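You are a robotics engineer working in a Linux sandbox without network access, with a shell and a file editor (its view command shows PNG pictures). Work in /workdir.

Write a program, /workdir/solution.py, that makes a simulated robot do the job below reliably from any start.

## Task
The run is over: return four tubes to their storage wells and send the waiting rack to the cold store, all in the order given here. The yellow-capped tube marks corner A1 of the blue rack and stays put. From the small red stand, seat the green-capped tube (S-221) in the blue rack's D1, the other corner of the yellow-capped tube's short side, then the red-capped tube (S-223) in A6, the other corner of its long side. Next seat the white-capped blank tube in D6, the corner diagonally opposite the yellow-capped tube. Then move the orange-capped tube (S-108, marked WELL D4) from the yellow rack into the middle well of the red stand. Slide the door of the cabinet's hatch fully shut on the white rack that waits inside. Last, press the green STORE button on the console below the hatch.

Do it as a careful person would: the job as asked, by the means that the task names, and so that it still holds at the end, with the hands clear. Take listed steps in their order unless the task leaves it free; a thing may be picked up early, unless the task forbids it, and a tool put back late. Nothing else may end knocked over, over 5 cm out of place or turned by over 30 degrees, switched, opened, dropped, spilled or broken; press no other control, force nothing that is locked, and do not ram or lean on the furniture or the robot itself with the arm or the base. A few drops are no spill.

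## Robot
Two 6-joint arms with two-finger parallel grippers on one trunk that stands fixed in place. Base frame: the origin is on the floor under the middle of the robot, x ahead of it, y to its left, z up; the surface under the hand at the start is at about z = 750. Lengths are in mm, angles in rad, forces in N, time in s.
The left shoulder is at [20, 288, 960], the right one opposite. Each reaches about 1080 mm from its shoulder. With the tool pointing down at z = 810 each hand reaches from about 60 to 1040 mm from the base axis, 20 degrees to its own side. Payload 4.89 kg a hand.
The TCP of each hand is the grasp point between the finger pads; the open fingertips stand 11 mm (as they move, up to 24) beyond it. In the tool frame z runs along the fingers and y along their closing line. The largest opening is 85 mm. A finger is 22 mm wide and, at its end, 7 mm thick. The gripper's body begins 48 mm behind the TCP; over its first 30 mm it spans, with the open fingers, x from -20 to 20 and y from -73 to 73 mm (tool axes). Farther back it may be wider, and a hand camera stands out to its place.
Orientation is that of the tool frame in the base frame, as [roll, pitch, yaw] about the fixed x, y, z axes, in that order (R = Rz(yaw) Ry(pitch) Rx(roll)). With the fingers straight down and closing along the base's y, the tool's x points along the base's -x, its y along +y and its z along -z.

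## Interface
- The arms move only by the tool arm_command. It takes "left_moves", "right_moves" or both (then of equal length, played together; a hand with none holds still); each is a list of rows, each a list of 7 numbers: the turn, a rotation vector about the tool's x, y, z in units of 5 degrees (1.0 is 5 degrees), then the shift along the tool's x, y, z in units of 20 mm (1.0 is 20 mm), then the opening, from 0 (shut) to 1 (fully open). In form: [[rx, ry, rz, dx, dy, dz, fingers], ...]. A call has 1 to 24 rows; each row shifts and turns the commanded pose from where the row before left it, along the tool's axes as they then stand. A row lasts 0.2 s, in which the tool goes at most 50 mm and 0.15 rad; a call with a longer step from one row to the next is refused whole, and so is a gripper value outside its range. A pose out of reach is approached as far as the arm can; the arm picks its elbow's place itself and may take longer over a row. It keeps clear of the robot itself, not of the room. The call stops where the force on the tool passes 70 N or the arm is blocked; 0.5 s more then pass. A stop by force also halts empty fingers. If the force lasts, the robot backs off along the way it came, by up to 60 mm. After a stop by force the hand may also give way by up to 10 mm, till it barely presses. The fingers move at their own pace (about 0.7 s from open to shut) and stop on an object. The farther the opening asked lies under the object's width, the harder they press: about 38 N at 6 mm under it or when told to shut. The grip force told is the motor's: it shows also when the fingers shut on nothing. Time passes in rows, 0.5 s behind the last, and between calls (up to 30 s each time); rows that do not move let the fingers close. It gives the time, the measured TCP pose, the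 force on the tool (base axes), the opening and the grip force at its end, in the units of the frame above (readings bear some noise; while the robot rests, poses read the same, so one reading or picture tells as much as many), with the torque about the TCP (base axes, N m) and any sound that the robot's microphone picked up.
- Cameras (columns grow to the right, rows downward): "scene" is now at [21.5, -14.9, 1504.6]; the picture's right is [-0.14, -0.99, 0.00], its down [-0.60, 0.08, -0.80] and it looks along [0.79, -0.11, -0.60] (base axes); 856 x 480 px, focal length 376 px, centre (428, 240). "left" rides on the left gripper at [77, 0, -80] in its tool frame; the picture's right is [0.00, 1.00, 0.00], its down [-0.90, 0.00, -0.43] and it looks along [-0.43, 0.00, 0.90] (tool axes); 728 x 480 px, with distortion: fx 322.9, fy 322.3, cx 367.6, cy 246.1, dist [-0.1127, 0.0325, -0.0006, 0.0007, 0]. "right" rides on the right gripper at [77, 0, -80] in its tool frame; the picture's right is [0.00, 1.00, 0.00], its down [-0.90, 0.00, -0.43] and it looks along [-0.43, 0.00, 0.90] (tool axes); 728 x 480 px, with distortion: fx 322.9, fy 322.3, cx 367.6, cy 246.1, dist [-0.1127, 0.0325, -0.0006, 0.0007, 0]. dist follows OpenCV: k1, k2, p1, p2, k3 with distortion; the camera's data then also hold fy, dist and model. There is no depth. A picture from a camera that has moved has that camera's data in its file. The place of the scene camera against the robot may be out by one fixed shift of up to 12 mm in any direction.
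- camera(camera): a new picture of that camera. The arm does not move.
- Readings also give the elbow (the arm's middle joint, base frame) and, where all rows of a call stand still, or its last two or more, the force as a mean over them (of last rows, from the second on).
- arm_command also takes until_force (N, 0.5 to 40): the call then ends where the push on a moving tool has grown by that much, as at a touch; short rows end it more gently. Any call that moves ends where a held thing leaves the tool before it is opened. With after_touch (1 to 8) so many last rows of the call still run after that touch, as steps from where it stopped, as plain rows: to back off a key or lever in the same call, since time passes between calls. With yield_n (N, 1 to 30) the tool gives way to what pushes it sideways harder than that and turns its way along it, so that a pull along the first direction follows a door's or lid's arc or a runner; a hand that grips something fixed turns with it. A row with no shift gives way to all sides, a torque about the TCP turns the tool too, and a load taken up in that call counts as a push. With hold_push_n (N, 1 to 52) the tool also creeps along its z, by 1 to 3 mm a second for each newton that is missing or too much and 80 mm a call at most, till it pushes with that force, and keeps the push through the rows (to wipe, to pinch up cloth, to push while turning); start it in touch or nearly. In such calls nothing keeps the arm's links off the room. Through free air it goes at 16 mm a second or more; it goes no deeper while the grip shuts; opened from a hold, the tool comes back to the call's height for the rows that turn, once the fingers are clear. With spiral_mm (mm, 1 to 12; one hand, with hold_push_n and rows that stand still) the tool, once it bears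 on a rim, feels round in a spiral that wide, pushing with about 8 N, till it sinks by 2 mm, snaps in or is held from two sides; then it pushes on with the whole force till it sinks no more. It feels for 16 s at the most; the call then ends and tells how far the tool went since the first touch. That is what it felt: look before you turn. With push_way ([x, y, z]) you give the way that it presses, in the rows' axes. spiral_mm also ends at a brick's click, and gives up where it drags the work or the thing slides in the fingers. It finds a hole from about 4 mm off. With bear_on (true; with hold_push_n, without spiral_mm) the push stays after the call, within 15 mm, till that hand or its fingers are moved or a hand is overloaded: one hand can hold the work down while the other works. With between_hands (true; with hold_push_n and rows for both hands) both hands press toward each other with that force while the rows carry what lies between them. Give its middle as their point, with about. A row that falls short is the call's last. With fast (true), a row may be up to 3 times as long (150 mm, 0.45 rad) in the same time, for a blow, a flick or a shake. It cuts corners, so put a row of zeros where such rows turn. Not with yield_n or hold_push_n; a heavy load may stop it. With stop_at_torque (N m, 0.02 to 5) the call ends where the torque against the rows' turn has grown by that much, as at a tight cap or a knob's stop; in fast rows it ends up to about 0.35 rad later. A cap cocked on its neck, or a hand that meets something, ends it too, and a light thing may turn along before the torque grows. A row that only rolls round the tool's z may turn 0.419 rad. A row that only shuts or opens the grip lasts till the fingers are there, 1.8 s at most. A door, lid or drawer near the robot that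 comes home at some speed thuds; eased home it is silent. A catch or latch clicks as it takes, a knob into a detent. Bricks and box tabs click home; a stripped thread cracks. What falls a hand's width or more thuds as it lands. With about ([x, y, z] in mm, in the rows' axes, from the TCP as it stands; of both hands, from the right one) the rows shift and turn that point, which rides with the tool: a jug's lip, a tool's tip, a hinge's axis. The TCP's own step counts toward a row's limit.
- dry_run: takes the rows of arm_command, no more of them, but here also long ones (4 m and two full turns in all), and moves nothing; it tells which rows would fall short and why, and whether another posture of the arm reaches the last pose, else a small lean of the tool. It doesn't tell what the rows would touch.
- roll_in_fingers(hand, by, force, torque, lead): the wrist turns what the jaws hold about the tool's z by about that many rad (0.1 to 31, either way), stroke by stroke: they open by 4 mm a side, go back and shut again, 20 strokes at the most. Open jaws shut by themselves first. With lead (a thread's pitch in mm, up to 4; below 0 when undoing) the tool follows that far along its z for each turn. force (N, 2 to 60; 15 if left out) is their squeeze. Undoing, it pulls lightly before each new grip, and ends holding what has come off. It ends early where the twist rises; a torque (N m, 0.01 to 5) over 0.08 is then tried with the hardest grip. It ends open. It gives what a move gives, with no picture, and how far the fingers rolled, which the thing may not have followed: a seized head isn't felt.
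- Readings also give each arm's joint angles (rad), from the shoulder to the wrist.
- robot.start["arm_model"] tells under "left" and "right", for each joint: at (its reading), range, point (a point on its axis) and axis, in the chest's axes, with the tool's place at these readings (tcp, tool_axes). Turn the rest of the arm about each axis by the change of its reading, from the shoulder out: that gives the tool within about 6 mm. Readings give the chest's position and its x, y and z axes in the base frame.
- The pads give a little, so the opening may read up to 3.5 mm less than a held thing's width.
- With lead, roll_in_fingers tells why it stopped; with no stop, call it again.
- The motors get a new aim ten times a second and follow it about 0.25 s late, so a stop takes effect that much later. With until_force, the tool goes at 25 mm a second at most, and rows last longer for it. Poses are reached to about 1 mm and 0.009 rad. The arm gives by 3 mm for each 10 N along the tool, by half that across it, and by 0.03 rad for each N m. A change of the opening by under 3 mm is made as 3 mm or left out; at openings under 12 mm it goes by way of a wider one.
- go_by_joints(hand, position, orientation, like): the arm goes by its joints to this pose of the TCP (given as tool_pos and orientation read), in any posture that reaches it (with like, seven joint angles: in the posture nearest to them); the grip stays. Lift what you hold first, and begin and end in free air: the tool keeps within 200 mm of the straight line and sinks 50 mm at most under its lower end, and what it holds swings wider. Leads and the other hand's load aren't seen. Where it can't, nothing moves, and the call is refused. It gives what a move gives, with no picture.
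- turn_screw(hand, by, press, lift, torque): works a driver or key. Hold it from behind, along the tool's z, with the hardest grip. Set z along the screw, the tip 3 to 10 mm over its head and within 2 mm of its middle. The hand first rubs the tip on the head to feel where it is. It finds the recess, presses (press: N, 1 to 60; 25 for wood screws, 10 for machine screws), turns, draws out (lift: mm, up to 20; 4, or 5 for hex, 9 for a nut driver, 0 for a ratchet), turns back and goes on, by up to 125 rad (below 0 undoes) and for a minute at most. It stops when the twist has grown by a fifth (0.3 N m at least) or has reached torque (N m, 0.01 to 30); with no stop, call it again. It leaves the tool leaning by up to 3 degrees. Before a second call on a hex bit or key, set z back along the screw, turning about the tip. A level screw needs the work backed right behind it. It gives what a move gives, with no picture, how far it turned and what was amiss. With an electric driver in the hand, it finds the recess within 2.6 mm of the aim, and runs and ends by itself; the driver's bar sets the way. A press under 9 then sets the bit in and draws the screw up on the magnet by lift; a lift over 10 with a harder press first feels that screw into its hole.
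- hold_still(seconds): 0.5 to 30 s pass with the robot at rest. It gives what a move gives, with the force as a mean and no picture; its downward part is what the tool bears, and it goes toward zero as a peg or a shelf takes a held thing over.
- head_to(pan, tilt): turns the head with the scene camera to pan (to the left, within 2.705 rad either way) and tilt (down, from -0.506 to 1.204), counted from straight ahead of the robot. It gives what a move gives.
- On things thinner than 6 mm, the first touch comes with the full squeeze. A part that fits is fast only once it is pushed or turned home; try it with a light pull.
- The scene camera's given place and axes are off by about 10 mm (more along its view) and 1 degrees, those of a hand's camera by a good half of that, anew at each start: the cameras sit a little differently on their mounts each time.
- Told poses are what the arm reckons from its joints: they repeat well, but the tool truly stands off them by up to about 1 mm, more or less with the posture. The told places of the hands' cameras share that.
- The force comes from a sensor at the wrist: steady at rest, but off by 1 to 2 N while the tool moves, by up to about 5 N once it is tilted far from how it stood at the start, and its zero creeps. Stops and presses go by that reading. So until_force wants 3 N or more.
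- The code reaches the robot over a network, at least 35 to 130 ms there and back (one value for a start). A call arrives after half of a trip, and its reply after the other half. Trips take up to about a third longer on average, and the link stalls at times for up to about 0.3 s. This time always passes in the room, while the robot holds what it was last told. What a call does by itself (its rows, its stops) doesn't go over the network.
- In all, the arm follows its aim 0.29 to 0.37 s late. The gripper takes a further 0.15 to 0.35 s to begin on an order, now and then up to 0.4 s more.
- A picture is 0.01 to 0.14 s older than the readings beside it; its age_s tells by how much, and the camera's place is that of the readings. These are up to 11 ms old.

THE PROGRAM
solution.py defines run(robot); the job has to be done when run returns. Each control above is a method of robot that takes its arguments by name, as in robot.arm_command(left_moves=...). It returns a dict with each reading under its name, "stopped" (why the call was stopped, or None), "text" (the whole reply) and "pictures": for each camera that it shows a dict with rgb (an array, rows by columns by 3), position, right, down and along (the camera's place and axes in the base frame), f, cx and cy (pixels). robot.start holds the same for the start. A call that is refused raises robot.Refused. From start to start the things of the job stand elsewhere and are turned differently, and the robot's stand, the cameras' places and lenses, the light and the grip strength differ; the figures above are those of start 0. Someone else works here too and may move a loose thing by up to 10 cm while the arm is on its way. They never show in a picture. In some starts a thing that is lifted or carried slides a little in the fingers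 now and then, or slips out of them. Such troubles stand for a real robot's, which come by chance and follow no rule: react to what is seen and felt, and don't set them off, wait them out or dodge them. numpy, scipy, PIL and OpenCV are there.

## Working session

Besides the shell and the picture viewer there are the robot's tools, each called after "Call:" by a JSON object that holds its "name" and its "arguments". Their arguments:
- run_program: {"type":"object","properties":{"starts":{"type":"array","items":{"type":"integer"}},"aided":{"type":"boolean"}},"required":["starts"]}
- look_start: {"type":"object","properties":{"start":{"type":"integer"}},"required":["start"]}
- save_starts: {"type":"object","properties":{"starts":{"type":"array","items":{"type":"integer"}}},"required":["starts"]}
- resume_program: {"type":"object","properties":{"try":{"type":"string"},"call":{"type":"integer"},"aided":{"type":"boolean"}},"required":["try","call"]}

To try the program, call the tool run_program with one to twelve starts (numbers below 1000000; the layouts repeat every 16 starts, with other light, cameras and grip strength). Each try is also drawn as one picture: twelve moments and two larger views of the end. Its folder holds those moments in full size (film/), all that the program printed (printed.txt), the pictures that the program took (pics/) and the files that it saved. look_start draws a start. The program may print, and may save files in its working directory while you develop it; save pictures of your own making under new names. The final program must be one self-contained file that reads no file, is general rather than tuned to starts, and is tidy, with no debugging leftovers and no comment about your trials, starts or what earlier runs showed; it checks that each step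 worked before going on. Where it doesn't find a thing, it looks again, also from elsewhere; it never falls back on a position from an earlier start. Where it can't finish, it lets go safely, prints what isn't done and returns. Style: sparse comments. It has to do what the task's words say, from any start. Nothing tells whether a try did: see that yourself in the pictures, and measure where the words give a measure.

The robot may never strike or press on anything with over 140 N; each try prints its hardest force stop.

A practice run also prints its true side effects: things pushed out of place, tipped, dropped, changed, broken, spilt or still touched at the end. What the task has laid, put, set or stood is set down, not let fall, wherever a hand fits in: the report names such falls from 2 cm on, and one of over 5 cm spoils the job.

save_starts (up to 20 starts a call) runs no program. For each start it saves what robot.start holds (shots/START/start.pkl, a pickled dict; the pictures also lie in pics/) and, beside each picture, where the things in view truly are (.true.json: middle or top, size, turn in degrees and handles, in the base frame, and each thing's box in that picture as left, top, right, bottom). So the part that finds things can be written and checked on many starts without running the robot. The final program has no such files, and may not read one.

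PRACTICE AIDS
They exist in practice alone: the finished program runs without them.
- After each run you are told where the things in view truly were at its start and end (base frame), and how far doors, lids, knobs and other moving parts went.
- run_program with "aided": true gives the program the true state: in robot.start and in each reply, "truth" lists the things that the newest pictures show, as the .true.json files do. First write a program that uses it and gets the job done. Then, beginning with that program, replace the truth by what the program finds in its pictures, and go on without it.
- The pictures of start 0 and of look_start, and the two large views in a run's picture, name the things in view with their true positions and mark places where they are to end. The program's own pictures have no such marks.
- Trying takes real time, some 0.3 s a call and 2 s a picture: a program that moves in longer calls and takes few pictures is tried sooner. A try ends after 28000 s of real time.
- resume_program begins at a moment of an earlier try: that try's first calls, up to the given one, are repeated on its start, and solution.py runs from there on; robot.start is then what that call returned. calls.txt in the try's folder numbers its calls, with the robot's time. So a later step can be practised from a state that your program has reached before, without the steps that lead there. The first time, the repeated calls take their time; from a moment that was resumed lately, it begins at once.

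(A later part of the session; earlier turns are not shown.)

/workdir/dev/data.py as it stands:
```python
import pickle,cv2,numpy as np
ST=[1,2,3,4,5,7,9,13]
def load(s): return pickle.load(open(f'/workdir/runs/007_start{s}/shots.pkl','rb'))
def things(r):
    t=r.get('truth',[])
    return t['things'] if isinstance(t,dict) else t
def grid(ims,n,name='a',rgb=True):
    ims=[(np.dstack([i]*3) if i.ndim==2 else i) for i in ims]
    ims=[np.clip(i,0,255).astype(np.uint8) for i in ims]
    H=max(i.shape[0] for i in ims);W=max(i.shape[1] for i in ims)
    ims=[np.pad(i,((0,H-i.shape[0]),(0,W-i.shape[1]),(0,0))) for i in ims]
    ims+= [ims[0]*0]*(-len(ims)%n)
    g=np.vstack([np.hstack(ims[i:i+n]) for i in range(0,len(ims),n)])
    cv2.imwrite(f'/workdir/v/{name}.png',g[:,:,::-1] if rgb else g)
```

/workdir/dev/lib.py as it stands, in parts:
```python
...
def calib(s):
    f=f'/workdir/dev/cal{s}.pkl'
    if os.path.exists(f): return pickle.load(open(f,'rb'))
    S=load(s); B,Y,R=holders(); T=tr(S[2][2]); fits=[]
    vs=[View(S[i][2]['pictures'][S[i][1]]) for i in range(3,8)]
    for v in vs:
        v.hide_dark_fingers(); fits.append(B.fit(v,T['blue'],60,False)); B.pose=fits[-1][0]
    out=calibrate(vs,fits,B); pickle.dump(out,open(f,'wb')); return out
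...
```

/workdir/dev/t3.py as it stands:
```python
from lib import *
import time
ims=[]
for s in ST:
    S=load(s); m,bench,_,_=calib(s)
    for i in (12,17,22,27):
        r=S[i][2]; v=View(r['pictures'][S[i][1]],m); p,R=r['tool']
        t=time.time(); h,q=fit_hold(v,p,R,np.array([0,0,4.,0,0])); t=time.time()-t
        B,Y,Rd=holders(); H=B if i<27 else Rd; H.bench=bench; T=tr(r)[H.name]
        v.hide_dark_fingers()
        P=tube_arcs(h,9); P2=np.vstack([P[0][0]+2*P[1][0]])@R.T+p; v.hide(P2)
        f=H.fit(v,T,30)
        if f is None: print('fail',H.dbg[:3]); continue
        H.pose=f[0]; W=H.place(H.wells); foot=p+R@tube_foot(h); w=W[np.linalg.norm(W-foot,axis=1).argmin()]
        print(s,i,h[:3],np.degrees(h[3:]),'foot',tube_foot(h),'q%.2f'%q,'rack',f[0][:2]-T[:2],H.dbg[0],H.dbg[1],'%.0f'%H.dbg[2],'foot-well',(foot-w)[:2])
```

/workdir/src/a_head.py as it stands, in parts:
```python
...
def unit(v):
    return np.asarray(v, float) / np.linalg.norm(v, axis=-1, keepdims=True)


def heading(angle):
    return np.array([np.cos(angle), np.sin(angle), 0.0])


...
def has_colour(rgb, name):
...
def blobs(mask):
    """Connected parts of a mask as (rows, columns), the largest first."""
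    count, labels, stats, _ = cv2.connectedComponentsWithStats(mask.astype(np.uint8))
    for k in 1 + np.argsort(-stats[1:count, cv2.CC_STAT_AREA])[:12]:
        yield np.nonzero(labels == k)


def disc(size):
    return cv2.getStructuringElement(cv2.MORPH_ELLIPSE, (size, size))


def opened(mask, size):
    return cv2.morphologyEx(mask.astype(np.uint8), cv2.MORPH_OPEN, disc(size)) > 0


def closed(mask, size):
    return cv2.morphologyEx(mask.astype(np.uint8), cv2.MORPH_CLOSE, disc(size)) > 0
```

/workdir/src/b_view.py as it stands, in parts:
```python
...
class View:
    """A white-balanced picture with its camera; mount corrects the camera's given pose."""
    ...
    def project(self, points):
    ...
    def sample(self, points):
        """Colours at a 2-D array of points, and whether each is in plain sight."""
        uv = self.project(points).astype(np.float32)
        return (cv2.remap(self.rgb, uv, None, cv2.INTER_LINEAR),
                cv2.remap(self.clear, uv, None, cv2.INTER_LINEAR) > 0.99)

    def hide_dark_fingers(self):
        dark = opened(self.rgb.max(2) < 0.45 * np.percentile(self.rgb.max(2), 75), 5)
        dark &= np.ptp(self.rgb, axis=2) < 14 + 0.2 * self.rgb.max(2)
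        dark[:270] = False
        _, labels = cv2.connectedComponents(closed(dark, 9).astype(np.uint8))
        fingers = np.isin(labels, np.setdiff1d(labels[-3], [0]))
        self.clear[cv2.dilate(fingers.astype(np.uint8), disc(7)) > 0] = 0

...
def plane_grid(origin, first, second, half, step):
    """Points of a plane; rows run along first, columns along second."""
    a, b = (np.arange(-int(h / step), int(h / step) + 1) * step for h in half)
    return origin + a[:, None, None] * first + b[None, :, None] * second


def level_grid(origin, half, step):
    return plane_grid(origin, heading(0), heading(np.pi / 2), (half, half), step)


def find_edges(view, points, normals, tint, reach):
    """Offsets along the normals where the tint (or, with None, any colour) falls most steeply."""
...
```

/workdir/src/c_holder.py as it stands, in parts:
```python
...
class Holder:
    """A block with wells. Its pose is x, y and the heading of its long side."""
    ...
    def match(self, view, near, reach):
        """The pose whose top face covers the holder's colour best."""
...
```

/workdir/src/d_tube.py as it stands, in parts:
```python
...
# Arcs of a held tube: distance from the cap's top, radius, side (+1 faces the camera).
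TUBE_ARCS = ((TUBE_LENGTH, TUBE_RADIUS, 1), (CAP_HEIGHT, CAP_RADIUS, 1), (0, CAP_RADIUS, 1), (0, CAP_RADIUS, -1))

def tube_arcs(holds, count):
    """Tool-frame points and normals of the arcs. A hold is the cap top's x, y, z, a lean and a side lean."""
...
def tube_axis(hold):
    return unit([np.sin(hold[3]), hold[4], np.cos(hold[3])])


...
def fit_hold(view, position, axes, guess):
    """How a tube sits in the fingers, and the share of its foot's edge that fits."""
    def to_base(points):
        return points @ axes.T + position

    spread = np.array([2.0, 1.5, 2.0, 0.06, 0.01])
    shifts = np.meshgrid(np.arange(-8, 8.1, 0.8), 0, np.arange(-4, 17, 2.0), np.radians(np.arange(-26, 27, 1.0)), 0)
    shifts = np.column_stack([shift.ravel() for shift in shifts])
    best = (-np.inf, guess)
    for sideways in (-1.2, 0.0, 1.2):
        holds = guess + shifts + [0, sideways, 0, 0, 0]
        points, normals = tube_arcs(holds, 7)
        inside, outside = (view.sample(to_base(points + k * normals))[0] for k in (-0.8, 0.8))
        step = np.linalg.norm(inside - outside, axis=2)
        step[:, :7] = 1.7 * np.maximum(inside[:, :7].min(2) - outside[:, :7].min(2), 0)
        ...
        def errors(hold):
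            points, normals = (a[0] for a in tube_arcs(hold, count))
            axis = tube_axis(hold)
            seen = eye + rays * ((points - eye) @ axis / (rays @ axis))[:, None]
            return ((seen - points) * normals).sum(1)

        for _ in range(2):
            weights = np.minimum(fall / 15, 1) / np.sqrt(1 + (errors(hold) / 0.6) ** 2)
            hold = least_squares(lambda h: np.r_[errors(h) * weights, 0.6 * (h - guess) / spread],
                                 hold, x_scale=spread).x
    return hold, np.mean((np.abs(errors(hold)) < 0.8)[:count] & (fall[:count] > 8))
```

```bash
cd /workdir/dev; cat > t4.py <<'E'
from lib import *
import re
obs=[]
for s in ST:
    S=load(s); m,bench,_,_=calib(s)
    gz=[float(l.split(',')[-1].strip(' ]\n')) for l in open(f'../runs/007_start{s}/log.txt') if re.match(r'grip \S+ 13\.',l)]
    for k,i in enumerate((12,17,22,27)):
        r=S[i][2]; v=View(r['pictures'][S[i][1]],m); p,R=r['tool']
        h,q=fit_hold(v,p,R,np.array([0,0,4.,0,0]))
        if (s,i)==(2,17): continue
        P,N=(a[0] for a in tube_arcs(h,15))
        off,fall,_=find_edges(v,P@R.T+p,N@R.T,None,1.0)
        rays=v.rays(v.project((P+off[:,None]*N)@R.T+p))@v.axes.T@R; eye=(v.position-p)@R
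        obs.append((rays,eye,np.minimum(fall/15,1),gz[k]-802,h))
def err(x):
    global TUBE_ARCS
    TUBE_ARCS=((x[0],x[1],1),(x[2],x[3],1),(x[4],x[5],1),(x[4],x[6],-1))
    out=[]
    for j,(rays,eye,w,z,h0) in enumerate(obs):
        h=x[7+5*j:12+5*j]
        P,N=(a[0] for a in tube_arcs(h,15)); ax=tube_axis(h)
        seen=eye+rays*((P-eye)@ax/(rays@ax))[:,None]
        out+= [((seen-P)*N).sum(1)*w, (h-[0,0,z,0,0])/[1,3,1,.01,.01]*0.3]
    return np.concatenate(out)
x=np.r_[49,6,10,6.8,0,6.8,6.8,np.concatenate([[0,o[4][1],o[3],0,0] for o in obs])]
f=least_squares(err,x,loss='soft_l1',f_scale=0.3); print(f.x[:7],np.sqrt(np.mean(f.fun**2)))
E
python3 t4.py
```

```text
[  42.74  -37.95   12.94   12.42 -113.52    1.15   31.66] 0.3628821285786391
```

```bash
cd /workdir/dev; sed -i 's/    return np.concatenate(out)/    return np.concatenate(out+[(x[:7]-[49,6,10,6.8,0,6.8,6.8])*[3,3,3,3,10,3,3]])/; s/,loss=.soft_l1.,f_scale=0.3//' t4.py; python3 t4.py
```

```text
[49.   6.  10.   6.8  0.   6.8  6.8] 0.3516538691429973
```

```bash
cd /workdir/dev; sed -i 's/    global TUBE_ARCS/    import lib/; s/    TUBE_ARCS=/    lib.TUBE_ARCS=/; s/\*\[3,3,3,3,10,3,3\]/*[1,1,1,1,10,1,1]/' t4.py; python3 t4.py
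```

```text
[49.08  6.01  9.12  6.6  -0.    6.23  6.59] 0.2727172661403713
```

```bash
cd /workdir; python3 - <<'E'
p='src/d_tube.py'; s=open(p).read()
s=s.replace("TUBE_ARCS = ((TUBE_LENGTH, TUBE_RADIUS, 1), (CAP_HEIGHT, CAP_RADIUS, 1), (0, CAP_RADIUS, 1), (0, CAP_RADIUS, -1))","TUBE_ARCS = ((TUBE_LENGTH, TUBE_RADIUS, 1), (9.1, 6.6, 1), (0.0, 6.2, 1), (0.0, 6.6, -1))")
s=s.replace("np.arange(-8, 8.1, 0.8), 0, np.arange(-4, 17, 2.0)","np.arange(-8, 8.1, 0.8), 0, np.arange(-4, 17, 2.0)")
s=s.replace("0.6 * (h - guess) / spread]","1.0 * (h - guess) / spread]")
open(p,'w').write(s)
E
cd dev; python3 t3.py | cut -c1-75,105-150
```

```text
1 12 [ 0.19 -0.64  4.86] [0.16 0.21] foot [ 0.33 -0.46 53.86] q1.00 rack [ well [ 0.32 -0.27]
1 17 [ 0.21 -0.45  4.41] [-0.25  0.22] foot [-0.01 -0.27 53.41] q1.00 rack -well [-0.08  1.26]
1 22 [ 0.65 -0.76  3.63] [-0.37  0.35] foot [ 0.34 -0.46 52.62] q1.00 rack t-well [1.17 0.11]
1 27 [ 0.63 -0.66  4.82] [0.32 0.3 ] foot [ 0.9  -0.4  53.82] q1.00 rack [ ell [0.53 0.28]
2 12 [-0.38  1.34  4.5 ] [ 0.13 -0.11] foot [-0.27  1.25 53.5 ] q1.00 rack t-well [0.6  1.46]
2 17 [-0.    1.39  3.96] [ 0.2  -0.04] foot [ 0.17  1.35 52.96] q1.00 rack t-well [ 0.74 -0.2 ]
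2 22 [0.41 0.49 3.15] [ 0.85 -0.04] foot [ 1.13  0.46 52.15] q1.00 rack [-1ll [0.68 0.73]
2 27 [0.15 1.3  4.18] [ 0.59 -0.19] foot [ 0.65  1.14 53.18] q1.00 rack [-0 [0.31 0.06]
3 12 [1.27 0.07 5.16] [0.16 0.07] foot [ 1.4   0.13 54.16] q1.00 rack [-0.5l [-0.    0.27]
3 17 [1.31 0.31 5.47] [0.42 0.07] foot [ 1.67  0.37 54.47] q1.00 rack [-1.0l [ 1.48 -0.63]
3 22 [1.13 0.05 4.65] [ 0.19 -0.16] foot [ 1.29 -0.09 53.65] q1.00 rack [-0ell [0.35 0.16]
3 27 [ 0.21 -0.5   5.04] [ 0.2  -0.09] foot [ 0.39 -0.58 54.04] q1.00 rack -well [0.25 0.06]
4 12 [-0.7  -1.17  3.65] [ 0.04 -0.33] foot [-0.67 -1.45 52.65] q1.00 rack t-well [-0.28  0.99]
4 17 [ 0.21 -1.24  3.62] [ 0.   -0.08] foot [ 0.21 -1.31 52.62] q1.00 rack t-well [-0.59  0.69]
4 22 [-0.45 -1.25  3.31] [-0.05 -0.22] foot [-0.49 -1.44 52.31] q1.00 rack t-well [-0.93  1.74]
4 27 [-0.64 -1.37  3.34] [ 0.64 -0.4 ] foot [-0.09 -1.71 52.33] q1.00 rack -well [0.22 1.08]
5 12 [-0.07  0.94  4.12] [0.05 0.24] foot [-0.03  1.14 53.12] q1.00 rack [-well [ 0.43 -0.19]
5 17 [-0.86  1.02  3.72] [-0.24  0.23] foot [-1.07  1.21 52.72] q1.00 rack -well [1.17 1.23]
5 22 [-0.55  0.74  3.27] [-0.11 -0.2 ] foot [-0.63  0.57 52.27] q1.00 rack t-well [1.04 0.85]
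5 27 [-0.92  0.82  3.88] [0.47 0.44] foot [-0.52  1.2  52.88] q1.00 rack [-ell [-0.02 -0.64]
7 12 [-0.13 -1.18  4.72] [-0.17 -0.05] foot [-0.27 -1.23 53.72] q1.00 rack t-well [-0.7  -0.46]
7 17 [-0.63 -0.99  4.5 ] [-0.36  0.26] foot [-0.94 -0.77 53.5 ] q1.00 rack t-well [0.83 0.09]
7 22 [-0.18 -1.06  3.75] [-0.46  0.09] foot [-0.58 -0.98 52.74] q1.00 rack t-well [ 0.55 -0.21]
7 27 [-0.23 -1.02  4.31] [0.05 0.07] foot [-0.18 -0.96 53.31] q1.00 rack [-ell [-0.04 -0.24]
9 12 [-0.29 -0.58  3.1 ] [ 0.02 -0.41] foot [-0.28 -0.94 52.1 ] q1.00 rack -well [0.34 0.9 ]
9 17 [-0.55 -0.31  4.04] [-0.3  -0.32] foot [-0.81 -0.58 53.04] q1.00 rack well [ 1.2  -1.02]
9 22 [ 0.3  -1.08  2.14] [0.45 0.02] foot [ 0.68 -1.06 51.14] q1.00 rack [0ll [ 0.4  -0.96]
9 27 [-0.51 -0.87  3.84] [0.31 0.28] foot [-0.25 -0.63 52.84] q1.00 rack [0l [-0.01 -0.83]
13 12 [ 0.47 -0.6   4.77] [-0.    0.03] foot [ 0.47 -0.57 53.77] q1.00 rackot-well [ 1.12 -1.52]
13 17 [-0.22 -0.73  4.39] [-0.25 -0.42] foot [-0.43 -1.09 53.39] q1.00 rack-well [-0.19 -0.01]
13 22 [-0.21 -0.5   4.22] [-0.14  0.01] foot [-0.32 -0.49 53.22] q1.00 rackwell [-0.39  0.6 ]
13 27 [-0.39 -0.29  4.19] [ 0.1  -0.16] foot [-0.31 -0.43 53.19] q1.00 rackll [ 0.53 -0.26]
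```

```bash
cd /workdir; sed -i 's/spread = np.array(\[2.0, 1.5, 2.0, 0.06, 0.01\])/spread = np.array([1.5, 1.5, 3.5, 0.06, 0.01])/' src/d_tube.py
cd dev; python3 - <<'E'
from lib import *
ims=[];ims2=[]
for s in [1,2,3,7]:
    S=load(s); m=calib(s)[0]; off=0 if s!=7 else -300
    v=View(S[1][2]['pictures']['scene'])
    g=plane_grid(np.array([1050,150+off,1290.]),-UP,-heading(np.pi/2),(260,260),1.5)
    ims.append(v.sample(g)[0])
    for i in (30,31,34):
        v=View(S[i][2]['pictures'][S[i][1]],m); ims.append(v.sample(g)[0])
grid(ims,4)
E
```

```text
(no output)
```

View /workdir/v/a.png

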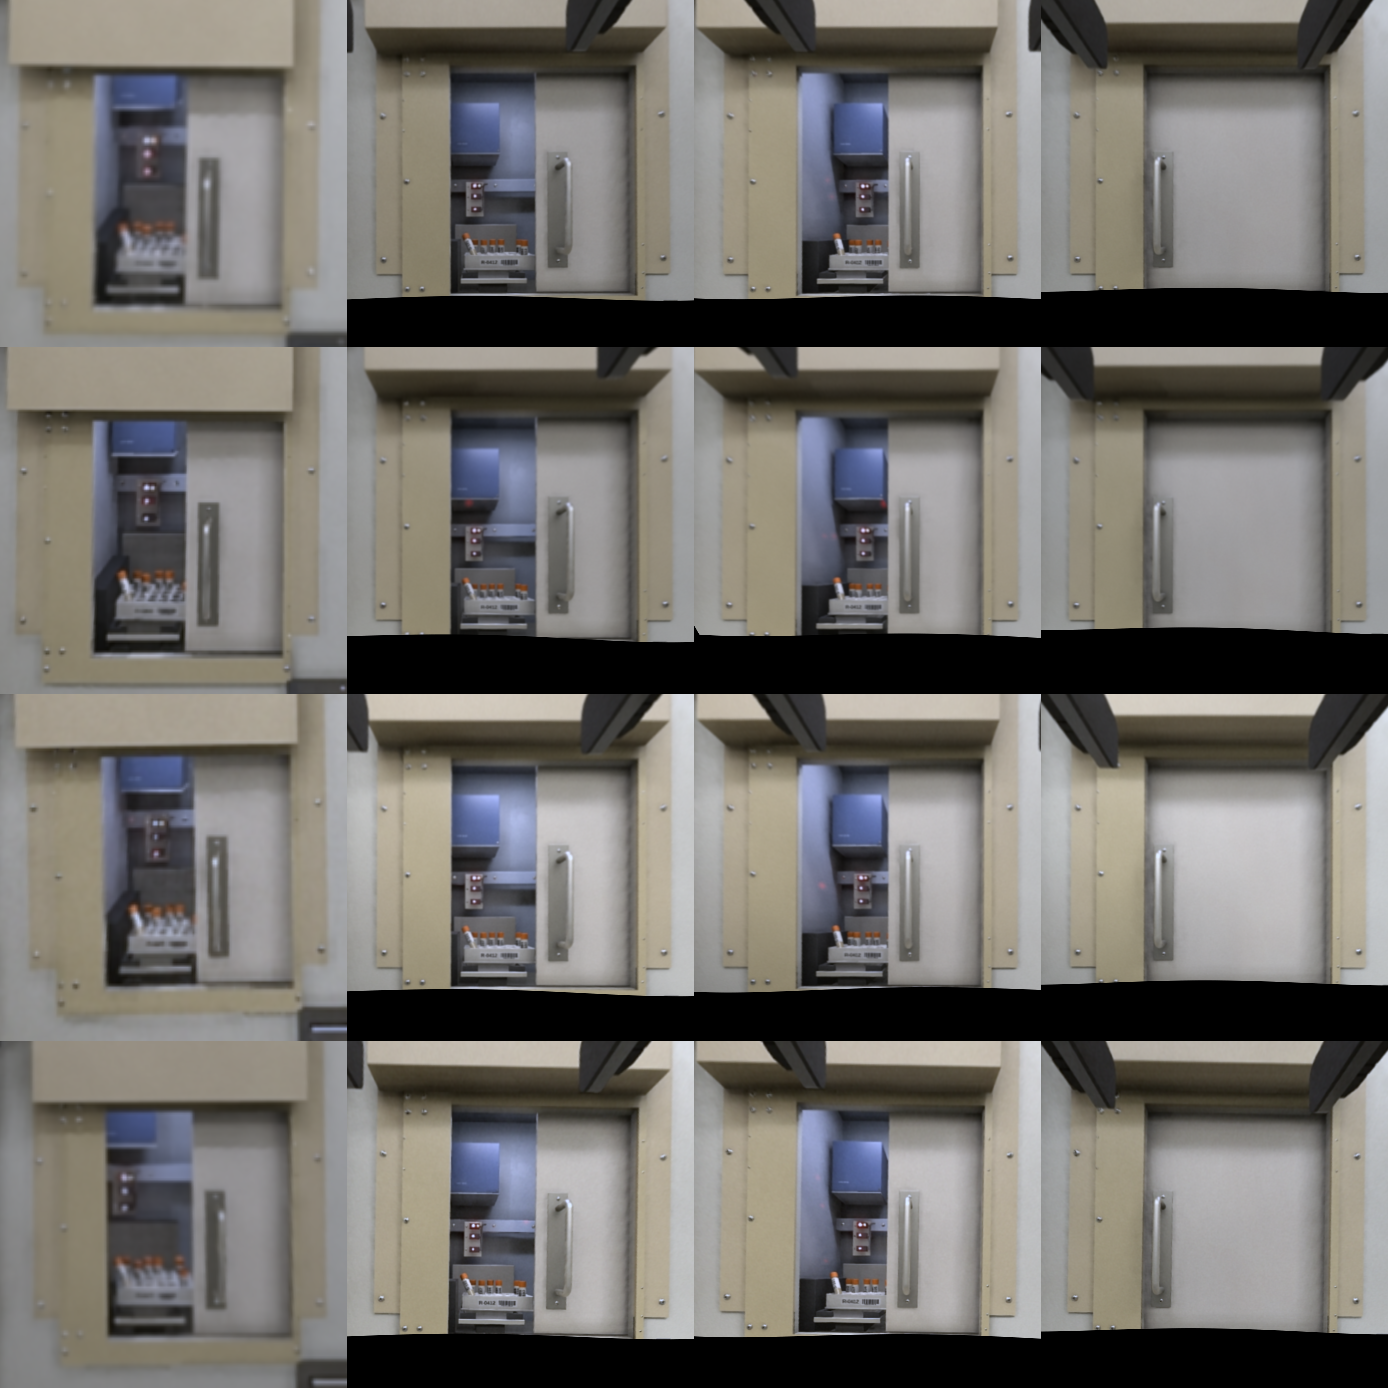

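```bash
cd /workdir; cat > src/e_cabinet.py <<'E'
# ---------------------------------------------------------------- hatch and console

PLATE = (172.0, 31.0)
BAR_STANDOFF = 33.0
BUTTON_TOP = 52.0
BUTTON_RADIUS = 8.5
BUTTON_SPACING = 40.0


def wall_grid(centre, facing, half, step):
    """An upright plane that is seen along the heading `facing`; rows run down, columns to the right."""
    return plane_grid(centre, -UP, heading(facing - np.pi / 2), half, step)


def cold_light(rgb):
    red, green, blue = np.moveaxis(rgb, -1, 0)
    return (blue > 1.2 * red + 3) & (blue > 1.1 * green) & (green > 0.9 * red) & (blue > 45)


def spot_hatch(view, lowest):
    """Direction to the blue-lit inside of the open hatch."""
    for rows, columns in blobs(opened(cold_light(view.rgb), 5)):
        ray = unit(view.axes @ view.rays([columns.mean(), rows.mean()])[0])
        if len(rows) > 120 and ray[2] > lowest:
            return ray
    return None


def wall_facing(view, centre, guess):
    """The heading at which the cabinet's level edges come out level."""
    def sharpness(angle):
        rgb, clear = view.sample(wall_grid(centre, angle, (260, 230), 1.5))
        clear = cv2.erode(clear.astype(np.uint8), disc(5))
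        edges = np.diff(np.log(rgb.mean(2) + 20), axis=0) * clear[1:]
        return (np.clip(edges, -0.08, 0.08).sum(1) ** 2).sum()

    for step, count in ((0.04, 13), (0.005, 8)):
        guess = max(guess + step * np.arange(-count, count + 1), key=sharpness)
    return guess


def plate_scores(view, grid, step):
    """At each grid point, how well a darker plate of the handle's size stands out on all four sides."""
    rgb, clear = view.sample(grid)
    level = np.log(rgb.mean(2) + 10)
    clear = cv2.erode(clear.astype(np.uint8), disc(5))
    tall, wide = (int(round(size / 2 / step)) for size in PLATE)
    sides = []
    for axis, reach, window in ((0, tall, (2 * wide - 1, 1)), (1, wide, (1, 2 * tall - 1))):
        slope = np.tanh(np.gradient(level, axis=axis) / (0.045 * step)) * clear
        slope = cv2.blur(slope.astype(np.float32), window)
        sides += [np.roll(slope, -reach, axis), -np.roll(slope, reach, axis)]
    score = np.mean(sides, 0) * 0.7 + np.min(sides, 0) * 0.3
    score[:tall] = score[-tall:] = score[:, :wide] = score[:, -wide:] = -1
    return score


def find_plate(views, centre, towards, facing, reach, depths):
    """Middle of the handle's plate; it is sought in the planes that lie `depths` along `towards` from centre."""
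    best = (-np.inf, None)
    for step in (2.0, 1.0):
        best = (-np.inf, None)
        for depth in depths:
            grid = wall_grid(centre + depth * towards, facing, (PLATE[0] / 2 + reach, PLATE[1] / 2 + reach), step)
            score = np.mean([plate_scores(view, grid, step) for view in views], 0)
            index = np.unravel_index(score.argmax(), score.shape)
            if score[index] > best[0]:
                best = (score[index], grid[index])
        centre, towards, reach, depths = best[1], heading(facing), 12, np.arange(-10, 10.1, 1.0)
    find_plate.dbg = best[0]
    return best[1] if best[0] > 0.4 else None


def open_area(view, plate, facing):
    """Area in mm2 of blue-lit inside that shows beside the handle."""
    rgb, clear = view.sample(wall_grid(plate + 70 * UP, facing, (140, 170), 2.0))
    return 4.0 * opened(cold_light(rgb) & clear, 2).sum()


def find_store_button(view, near, reach):
    """Middle of the top of the green button that has the blue one beside it."""
    grid = level_grid(near, reach, 1.0)
    rgb, clear = view.sample(grid)

    def buttons(colour):
        mask = opened(closed(has_colour(rgb, colour) & clear, 7), 7)
        return [grid[rows, columns].mean(0) for rows, columns in blobs(mask) if 110 < len(rows) < 560]

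    pairs = [(abs(np.linalg.norm(green - blue) - BUTTON_SPACING), green)
             for green in buttons("green") for blue in buttons("blue")]
    error, green = min(pairs, key=lambda pair: pair[0], default=(np.inf, None))
    return green if error < 6 else None


E
cat > dev/t5.py <<'E'
from lib import *
import time
for s in ST:
    S=load(s); m=calib(s)[0]; off=0 if s!=7 else -300
    def V(i):
        v=View(S[i][2]['pictures'][S[i][1]],m if S[i][1]!='scene' else np.zeros(6))
        if S[i][1]!='scene': v.hide_dark_fingers()
        return v
    v=V(1); ray=spot_hatch(v,-0.45); p=v.position+ray*(1050-v.position[0])/ray[0]
    vs=[V(30),V(31)]; t=time.time()
    fs=[wall_facing(x,p-80*UP,np.arctan2(ray[1],ray[0])) for x in vs]
    f=np.mean(fs)
    pl=find_plate(vs,p-130*UP,ray*[1,1,0],f,170,np.arange(-200,200,8.)); sc=find_plate.dbg
    t=time.time()-t
    pl2=find_plate(vs+[V(32)],pl,heading(f),f,15,[0]); sc2=find_plate.dbg
    pl3=find_plate([V(34)],pl+[0,142,0],heading(f),f,100,[0]); sc3=find_plate.dbg
    o=[0,off,0]
    print(s,p-o,np.degrees(fs),pl-o,'%.2f'%sc,pl2-o,'%.2f'%sc2,pl3-o,'%.2f'%sc3,open_area(vs[0],pl,f),open_area(V(34),pl3,f),'%.1fs'%t)
    print('    ',[None if b is None else b-[818,335+off,802] for b in (find_store_button(V(i),np.array([800,200+off,802.]),300) for i in (0,2,35,36,37))])
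E
cd dev; python3 t5.py
```

```text
Traceback (most recent call last):
  File "/workdir/dev/t5.py", line 15, in <module>
    pl2=find_plate(vs+[V(32)],pl,heading(f),f,15,[0]); sc2=find_plate.dbg
  File "/workdir/src/e_cabinet.py", line 64, in find_plate
    grid = wall_grid(centre + depth * towards, facing, (PLATE[0] / 2 + reach, PLATE[1] / 2 + reach), step)
                     ~~~~~~~^~~~~~~~~~~~~~~~~
TypeError: unsupported operand type(s) for +: 'NoneType' and 'float'
```

```bash
cd /workdir/dev; cat > t6.py <<'E'
from lib import *
ims=[]
for s in (1,7):
  S=load(s); m=calib(s)[0]; off=0 if s!=7 else -300
  for i in (30,31,32):
    v=View(S[i][2]['pictures'][S[i][1]],m); v.hide_dark_fingers()
    print(np.degrees(wall_facing(v,np.array([1050,150+off,1290.]),0.1)))
    g=wall_grid(np.array([1055,89+off,1240.]),0,(130,55),0.5)
    ims.append(v.sample(g)[0]*1.3*(0.5+0.5*v.sample(g)[1][...,None]))
    g=wall_grid(np.array([1055,89+off,1240.]),0,(130,55),1); sc=plate_scores(v,g,1); k=np.unravel_index(sc.argmax(),sc.shape); print(sc.max(),g[k])
grid(ims,6)
E
python3 t6.py
```

```text
-2.578310078088704
0.4745587 [1055.   93. 1236.]
0.859436692696235
0.4807072 [1055.   87. 1235.]
1.987846675914698e-16
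0.48334977 [1055.   96. 1236.]
3.724225668350351
0.45813477 [1055. -206. 1230.]
-4.583662361046586
0.46748903 [1055. -211. 1197.]
0.859436692696235
0.45665002 [1055. -205. 1233.]
```

View /workdir/v/a.png

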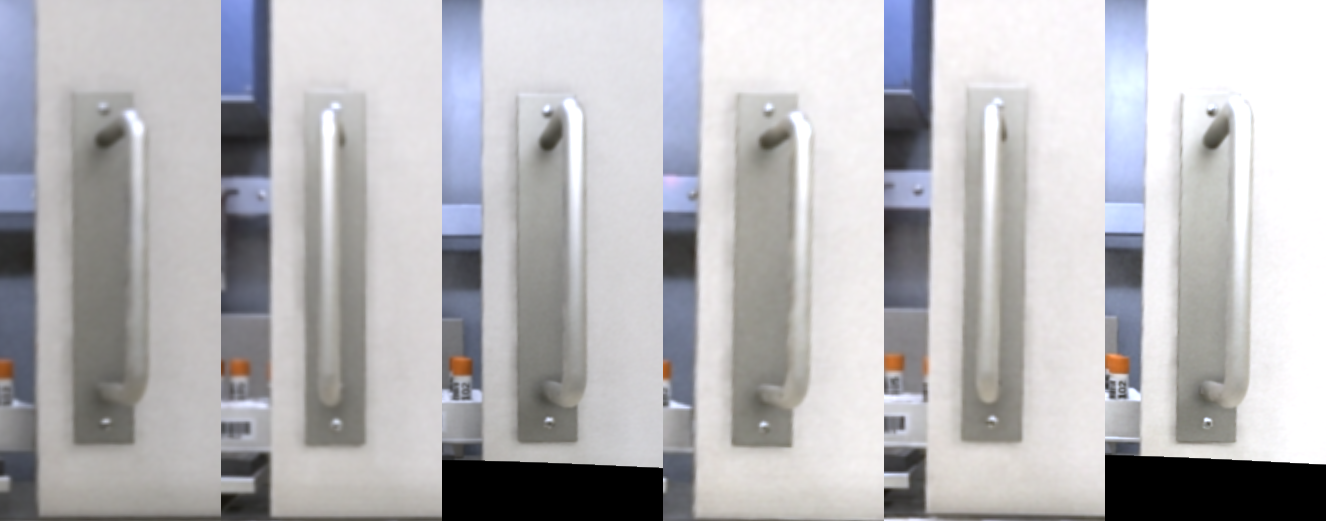

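```bash
cd /workdir/dev; cat > t6.py <<'E'
from lib import *
import lib
for s in (1,2,4,7):
  S=load(s); m=calib(s)[0]; off=0 if s!=7 else -300
  vs=[View(S[i][2]['pictures'][S[i][1]],m) for i in (30,31,32)]
  for v in vs: v.hide_dark_fingers()
  best=[]
  for L in (174,176,178,180,182):
   for W in (30,32,34):
    lib.PLATE=(L,W)
    for x in range(1056,1072,2):
      g=wall_grid(np.array([x,89+off,1238.]),0,(105,30),1); sc=np.mean([plate_scores(v,g,1) for v in vs],0); k=np.unravel_index(sc.argmax(),sc.shape); best.append((round(float(sc.max()),2),L,W,tuple(g[k].tolist())))
  print(sorted(best)[-3:])
ims=[]
for a in (-0.08,0,0.08):
    rgb,clear=vs[1].sample(wall_grid(np.array([1050,150+off,1290.]),a,(260,230),1.5))
    clear = cv2.erode(clear.astype(np.uint8), disc(5))
    e=np.diff(np.log(rgb.mean(2) + 20), axis=0) * clear[1:]
    ims.append(128+np.clip(e,-.08,.08)*1500)
grid(ims,3)
E
python3 t6.py
```

```text
[(0.63, 182, 32, (1070.0, 89.0, 1238.0)), (0.65, 182, 30, (1068.0, 89.0, 1237.0)), (0.67, 182, 32, (1068.0, 89.0, 1237.0))]
[(0.57, 182, 32, (1064.0, 89.0, 1238.0)), (0.57, 182, 32, (1066.0, 88.0, 1239.0)), (0.57, 182, 32, (1068.0, 88.0, 1239.0))]
[(0.62, 182, 32, (1066.0, 91.0, 1241.0)), (0.63, 182, 32, (1070.0, 90.0, 1242.0)), (0.64, 182, 32, (1068.0, 90.0, 1241.0))]
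[(0.65, 182, 30, (1066.0, -210.0, 1237.0)), (0.65, 182, 32, (1064.0, -210.0, 1237.0)), (0.65, 182, 32, (1066.0, -210.0, 1237.0))]
```

View /workdir/v/a.png

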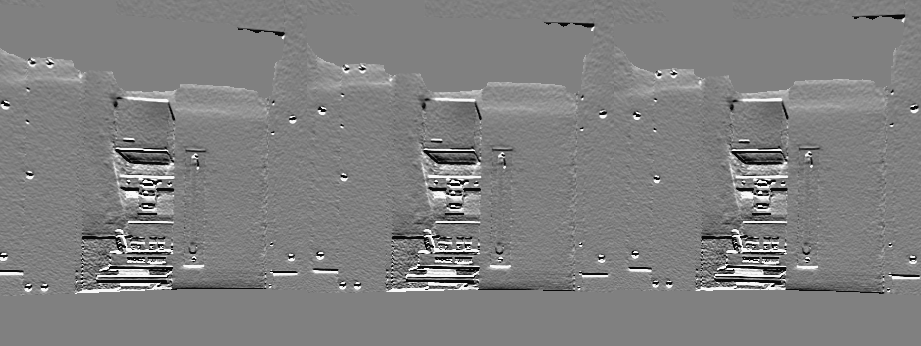

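```bash
cd /workdir && ls -la . src dev && cat src/a_head.py src/b_view.py
```

```text
.:
total 52
drwxr-xr-x  9 agent agent 4096 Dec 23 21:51 .
drwxr-xr-x 22 root  root  4096 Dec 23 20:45 ..
drwxr-xr-x  2 agent agent 4096 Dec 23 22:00 dev
drwxr-xr-x  2 agent agent 4096 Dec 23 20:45 pics
drwxr-xr-x 14 agent agent 4096 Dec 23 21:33 runs
drwxr-xr-x 38 agent agent 4096 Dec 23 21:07 shots
-rw-r--r--  1 agent agent 5429 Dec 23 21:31 solution.py
drwxr-xr-x  2 agent agent 4096 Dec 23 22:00 src
drwxr-xr-x  3 agent agent 4096 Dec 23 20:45 start0
-rw-r--r--  1 agent agent  520 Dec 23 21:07 summ.py
drwxr-xr-x  2 agent agent 4096 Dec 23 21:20 v

dev:
total 92
drwxr-xr-x 2 agent agent 4096 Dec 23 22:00 .
drwxr-xr-x 9 agent agent 4096 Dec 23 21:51 ..
-rw-r--r-- 1 agent agent 1597 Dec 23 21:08 base.py
-rw-r--r-- 1 agent agent  302 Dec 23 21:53 cal1.pkl
-rw-r--r-- 1 agent agent  302 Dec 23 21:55 cal13.pkl
-rw-r--r-- 1 agent agent  302 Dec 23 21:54 cal2.pkl
-rw-r--r-- 1 agent agent  302 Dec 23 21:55 cal3.pkl
-rw-r--r-- 1 agent agent  302 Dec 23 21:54 cal4.pkl
-rw-r--r-- 1 agent agent  302 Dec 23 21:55 cal5.pkl
-rw-r--r-- 1 agent agent  302 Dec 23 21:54 cal7.pkl
-rw-r--r-- 1 agent agent  302 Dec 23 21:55 cal9.pkl
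-rw-r--r-- 1 agent agent  695 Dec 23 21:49 data.py
-rw-r--r-- 1 agent agent  887 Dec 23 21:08 e1.py
-rw-r--r-- 1 agent agent 2519 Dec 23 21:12 e2.py
-rw-r--r-- 1 agent agent  556 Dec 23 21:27 e3.py
-rw-r--r-- 1 agent agent 3832 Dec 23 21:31 e4.py
-rw-r--r-- 1 agent agent 1539 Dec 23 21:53 lib.py
-rw-r--r-- 1 agent agent  844 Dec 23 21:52 t1.py
-rw-r--r-- 1 agent agent  604 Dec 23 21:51 t2.py
-rw-r--r-- 1 agent agent  792 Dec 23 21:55 t3.py
-rw-r--r-- 1 agent agent 1266 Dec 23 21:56 t4.py
-rw-r--r-- 1 agent agent 1043 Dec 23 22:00 t5.py
-rw-r--r-- 1 agent agent  856 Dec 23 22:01 t6.py

src:
total 36
drwxr-xr-x 2 agent agent 4096 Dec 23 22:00 .
drwxr-xr-x 9 agent agent 4096 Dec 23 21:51 ..
-rw-r--r-- 1 agent agent 2129 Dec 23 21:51 a_head.py
-rw-r--r-- 1 agent agent 4524 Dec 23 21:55 b_view.py
-rw-r--r-- 1 agent agent 7373 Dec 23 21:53 c_holder.py
-rw-r--r-- 1 agent agent 4081 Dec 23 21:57 d_tube.py
-rw-r--r-- 1 agent agent 4001 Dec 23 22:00 e_cabinet.py
"""Returns four tubes to their wells, slides the hatch shut and presses STORE."""
import cv2
import numpy as np
from scipy.optimize import least_squares
from scipy.spatial.transform import Rotation

UP = np.array([0.0, 0.0, 1.0])

# Sizes in mm.
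BENCH = 750.0
FINGERTIP = 24.0
TUBE_LENGTH = 49.0
TUBE_RADIUS = 6.0
CAP_RADIUS = 6.8
CAP_HEIGHT = 10.0
WELL_FLOOR = 3.0
WELL_RADIUS = 7.2
CAP_TOP = WELL_FLOOR + TUBE_LENGTH

# Hue range in degrees and least saturation.
HUES = {
    "red": (-18, 12, 0.5),
    "orange": (13, 37, 0.6),
    "yellow": (38, 68, 0.58),
    "green": (95, 172, 0.33),
    "blue": (192, 240, 0.38),
}
TINTS = {
    "red": (1.0, -0.5, -0.5),
    "orange": (1.0, 0.0, -1.0),
    "yellow": (0.5, 0.5, -1.0),
    "green": (-0.7, 1.0, -0.3),
    "blue": (-0.7, -0.3, 1.0),
}


class Failed(Exception):
    pass


def unit(v):
    return np.asarray(v, float) / np.linalg.norm(v, axis=-1, keepdims=True)


def heading(angle):
    return np.array([np.cos(angle), np.sin(angle), 0.0])


def turn(rotvec):
    return Rotation.from_rotvec(rotvec).as_matrix()


def wrap(angle, period=2 * np.pi):
    return (angle + period / 2) % period - period / 2


def has_colour(rgb, name):
    rgb = np.asarray(rgb, np.float32)
    hsv = cv2.cvtColor(rgb.reshape(-1, 1, 3), cv2.COLOR_RGB2HSV).reshape(rgb.shape)
    if name == "white":
        return (hsv[..., 1] < 0.2) & (hsv[..., 2] > 70)
    low, high, saturation = HUES[name]
    return ((hsv[..., 0] - low) % 360 <= high - low) & (hsv[..., 1] > saturation) & (hsv[..., 2] > 28)


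def blobs(mask):
    """Connected parts of a mask as (rows, columns), the largest first."""
    count, labels, stats, _ = cv2.connectedComponentsWithStats(mask.astype(np.uint8))
    for k in 1 + np.argsort(-stats[1:count, cv2.CC_STAT_AREA])[:12]:
        yield np.nonzero(labels == k)


def disc(size):
    return cv2.getStructuringElement(cv2.MORPH_ELLIPSE, (size, size))


def opened(mask, size):
    return cv2.morphologyEx(mask.astype(np.uint8), cv2.MORPH_OPEN, disc(size)) > 0


def closed(mask, size):
    return cv2.morphologyEx(mask.astype(np.uint8), cv2.MORPH_CLOSE, disc(size)) > 0


# ---------------------------------------------------------------- pictures

class View:
    """A white-balanced picture with its camera; mount corrects the camera's given pose."""

    def __init__(self, picture, mount=np.zeros(6)):
        rgb = picture["rgb"].astype(np.float32)
        pixels = rgb[::4, ::4].reshape(-1, 3)
        high, low = pixels.max(1), pixels.min(1)
        grey = pixels[(high > 60) & (high < 245) & (low > 0.62 * high)]
        cast = np.median(grey / grey.mean(1, keepdims=True), 0) if len(grey) > 50 else np.ones(3)
        self.rgb = cv2.GaussianBlur(rgb / cast.astype(np.float32), (0, 0), 0.7)
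        self.focal = np.array([picture["f"], picture.get("fy", picture["f"])])
        self.centre = np.array([picture["cx"], picture["cy"]]) - PIXEL
        self.dist = np.array(picture.get("dist", np.zeros(5)), float)
        self.given_position = np.array(picture["position"], float)
        self.given_axes = np.column_stack([picture[k] for k in ("right", "down", "along")])
        self.clear = np.ones(rgb.shape[:2], np.float32)
        self.set_mount(mount)

    def set_mount(self, mount):
        self.position = self.given_position + self.given_axes @ mount[:3]
        self.axes = self.given_axes @ turn(mount[3:])

    def project(self, points):
        q = (np.asarray(points, float) - self.position) @ self.axes
        depth = np.maximum(q[..., 2], 1e-3)
        x, y = q[..., 0] / depth, q[..., 1] / depth
        r2 = x * x + y * y
        k1, k2, p1, p2, k3 = self.dist
        radial = 1 + r2 * (k1 + r2 * (k2 + r2 * k3))
        uv = np.stack([x * radial + 2 * p1 * x * y + p2 * (r2 + 2 * x * x),
                       y * radial + 2 * p2 * x * y + p1 * (r2 + 2 * y * y)], -1)
        return np.where((r2 < 4)[..., None], uv * self.focal + self.centre, -1e3)

    def rays(self, uv):
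        """Camera-frame rays through pixels."""
        xy = ((np.asarray(uv, float) - self.centre) / self.focal).reshape(-1, 1, 2)
        xy = cv2.undistortPoints(xy, np.eye(3), self.dist).reshape(-1, 2)
        return np.column_stack([xy, np.ones(len(xy))])

    def meet(self, rays, point, normal=UP):
        """Where camera-frame rays meet a plane."""
        rays = rays @ self.axes.T
        return self.position + rays * ((point - self.position) @ normal / (rays @ normal))[:, None]

    def sample(self, points):
        """Colours at a 2-D array of points, and whether each is in plain sight."""
        uv = self.project(points).astype(np.float32)
        return (cv2.remap(self.rgb, uv, None, cv2.INTER_LINEAR),
                cv2.remap(self.clear, uv, None, cv2.INTER_LINEAR) > 0.99)

    def hide_dark_fingers(self):
        dark = opened(self.rgb.max(2) < 0.45 * np.percentile(self.rgb.max(2), 75), 5)
        dark &= np.ptp(self.rgb, axis=2) < 14 + 0.2 * self.rgb.max(2)
        dark[:270] = False
        _, labels = cv2.connectedComponents(closed(dark, 9).astype(np.uint8))
        fingers = np.isin(labels, np.setdiff1d(labels[-3], [0]))
        self.clear[cv2.dilate(fingers.astype(np.uint8), disc(7)) > 0] = 0

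    def hide(self, points):
        hull = cv2.convexHull(np.round(self.project(points)).astype(np.int32))
        cv2.fillConvexPoly(self.clear, hull, 0)


def plane_grid(origin, first, second, half, step):
    """Points of a plane; rows run along first, columns along second."""
    a, b = (np.arange(-int(h / step), int(h / step) + 1) * step for h in half)
    return origin + a[:, None, None] * first + b[None, :, None] * second


def level_grid(origin, half, step):
    return plane_grid(origin, heading(0), heading(np.pi / 2), (half, half), step)


def find_edges(view, points, normals, tint, reach):
    """Offsets along the normals where the tint (or, with None, any colour) falls most steeply."""
    steps = np.linspace(-reach - 0.8, reach + 0.8, 33)
    rgb, clear = view.sample(points[:, None] + steps[:, None] * normals[:, None])
    if tint is None:
        tint = unit(rgb[:, :12].mean(1) - rgb[:, -12:].mean(1) + 1e-3)[:, None]
    level = cv2.GaussianBlur((rgb * tint).sum(2).astype(np.float32), (7, 1), 1.2)
    fall = level[:, :-6] - level[:, 6:]
    best = fall.argmax(1)
    inner = np.clip(best, 1, fall.shape[1] - 2)
    before, peak, after = (fall[np.arange(len(fall)), inner + k] for k in (-1, 0, 1))
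    shift = 0.5 * (before - after) / np.minimum(before - 2 * peak + after, -1e-6)
    offsets = steps[inner + 3] + np.clip(shift, -1, 1) * (steps[1] - steps[0])
    return offsets, np.where(best == inner, peak, 0.0), clear.all(1)
```

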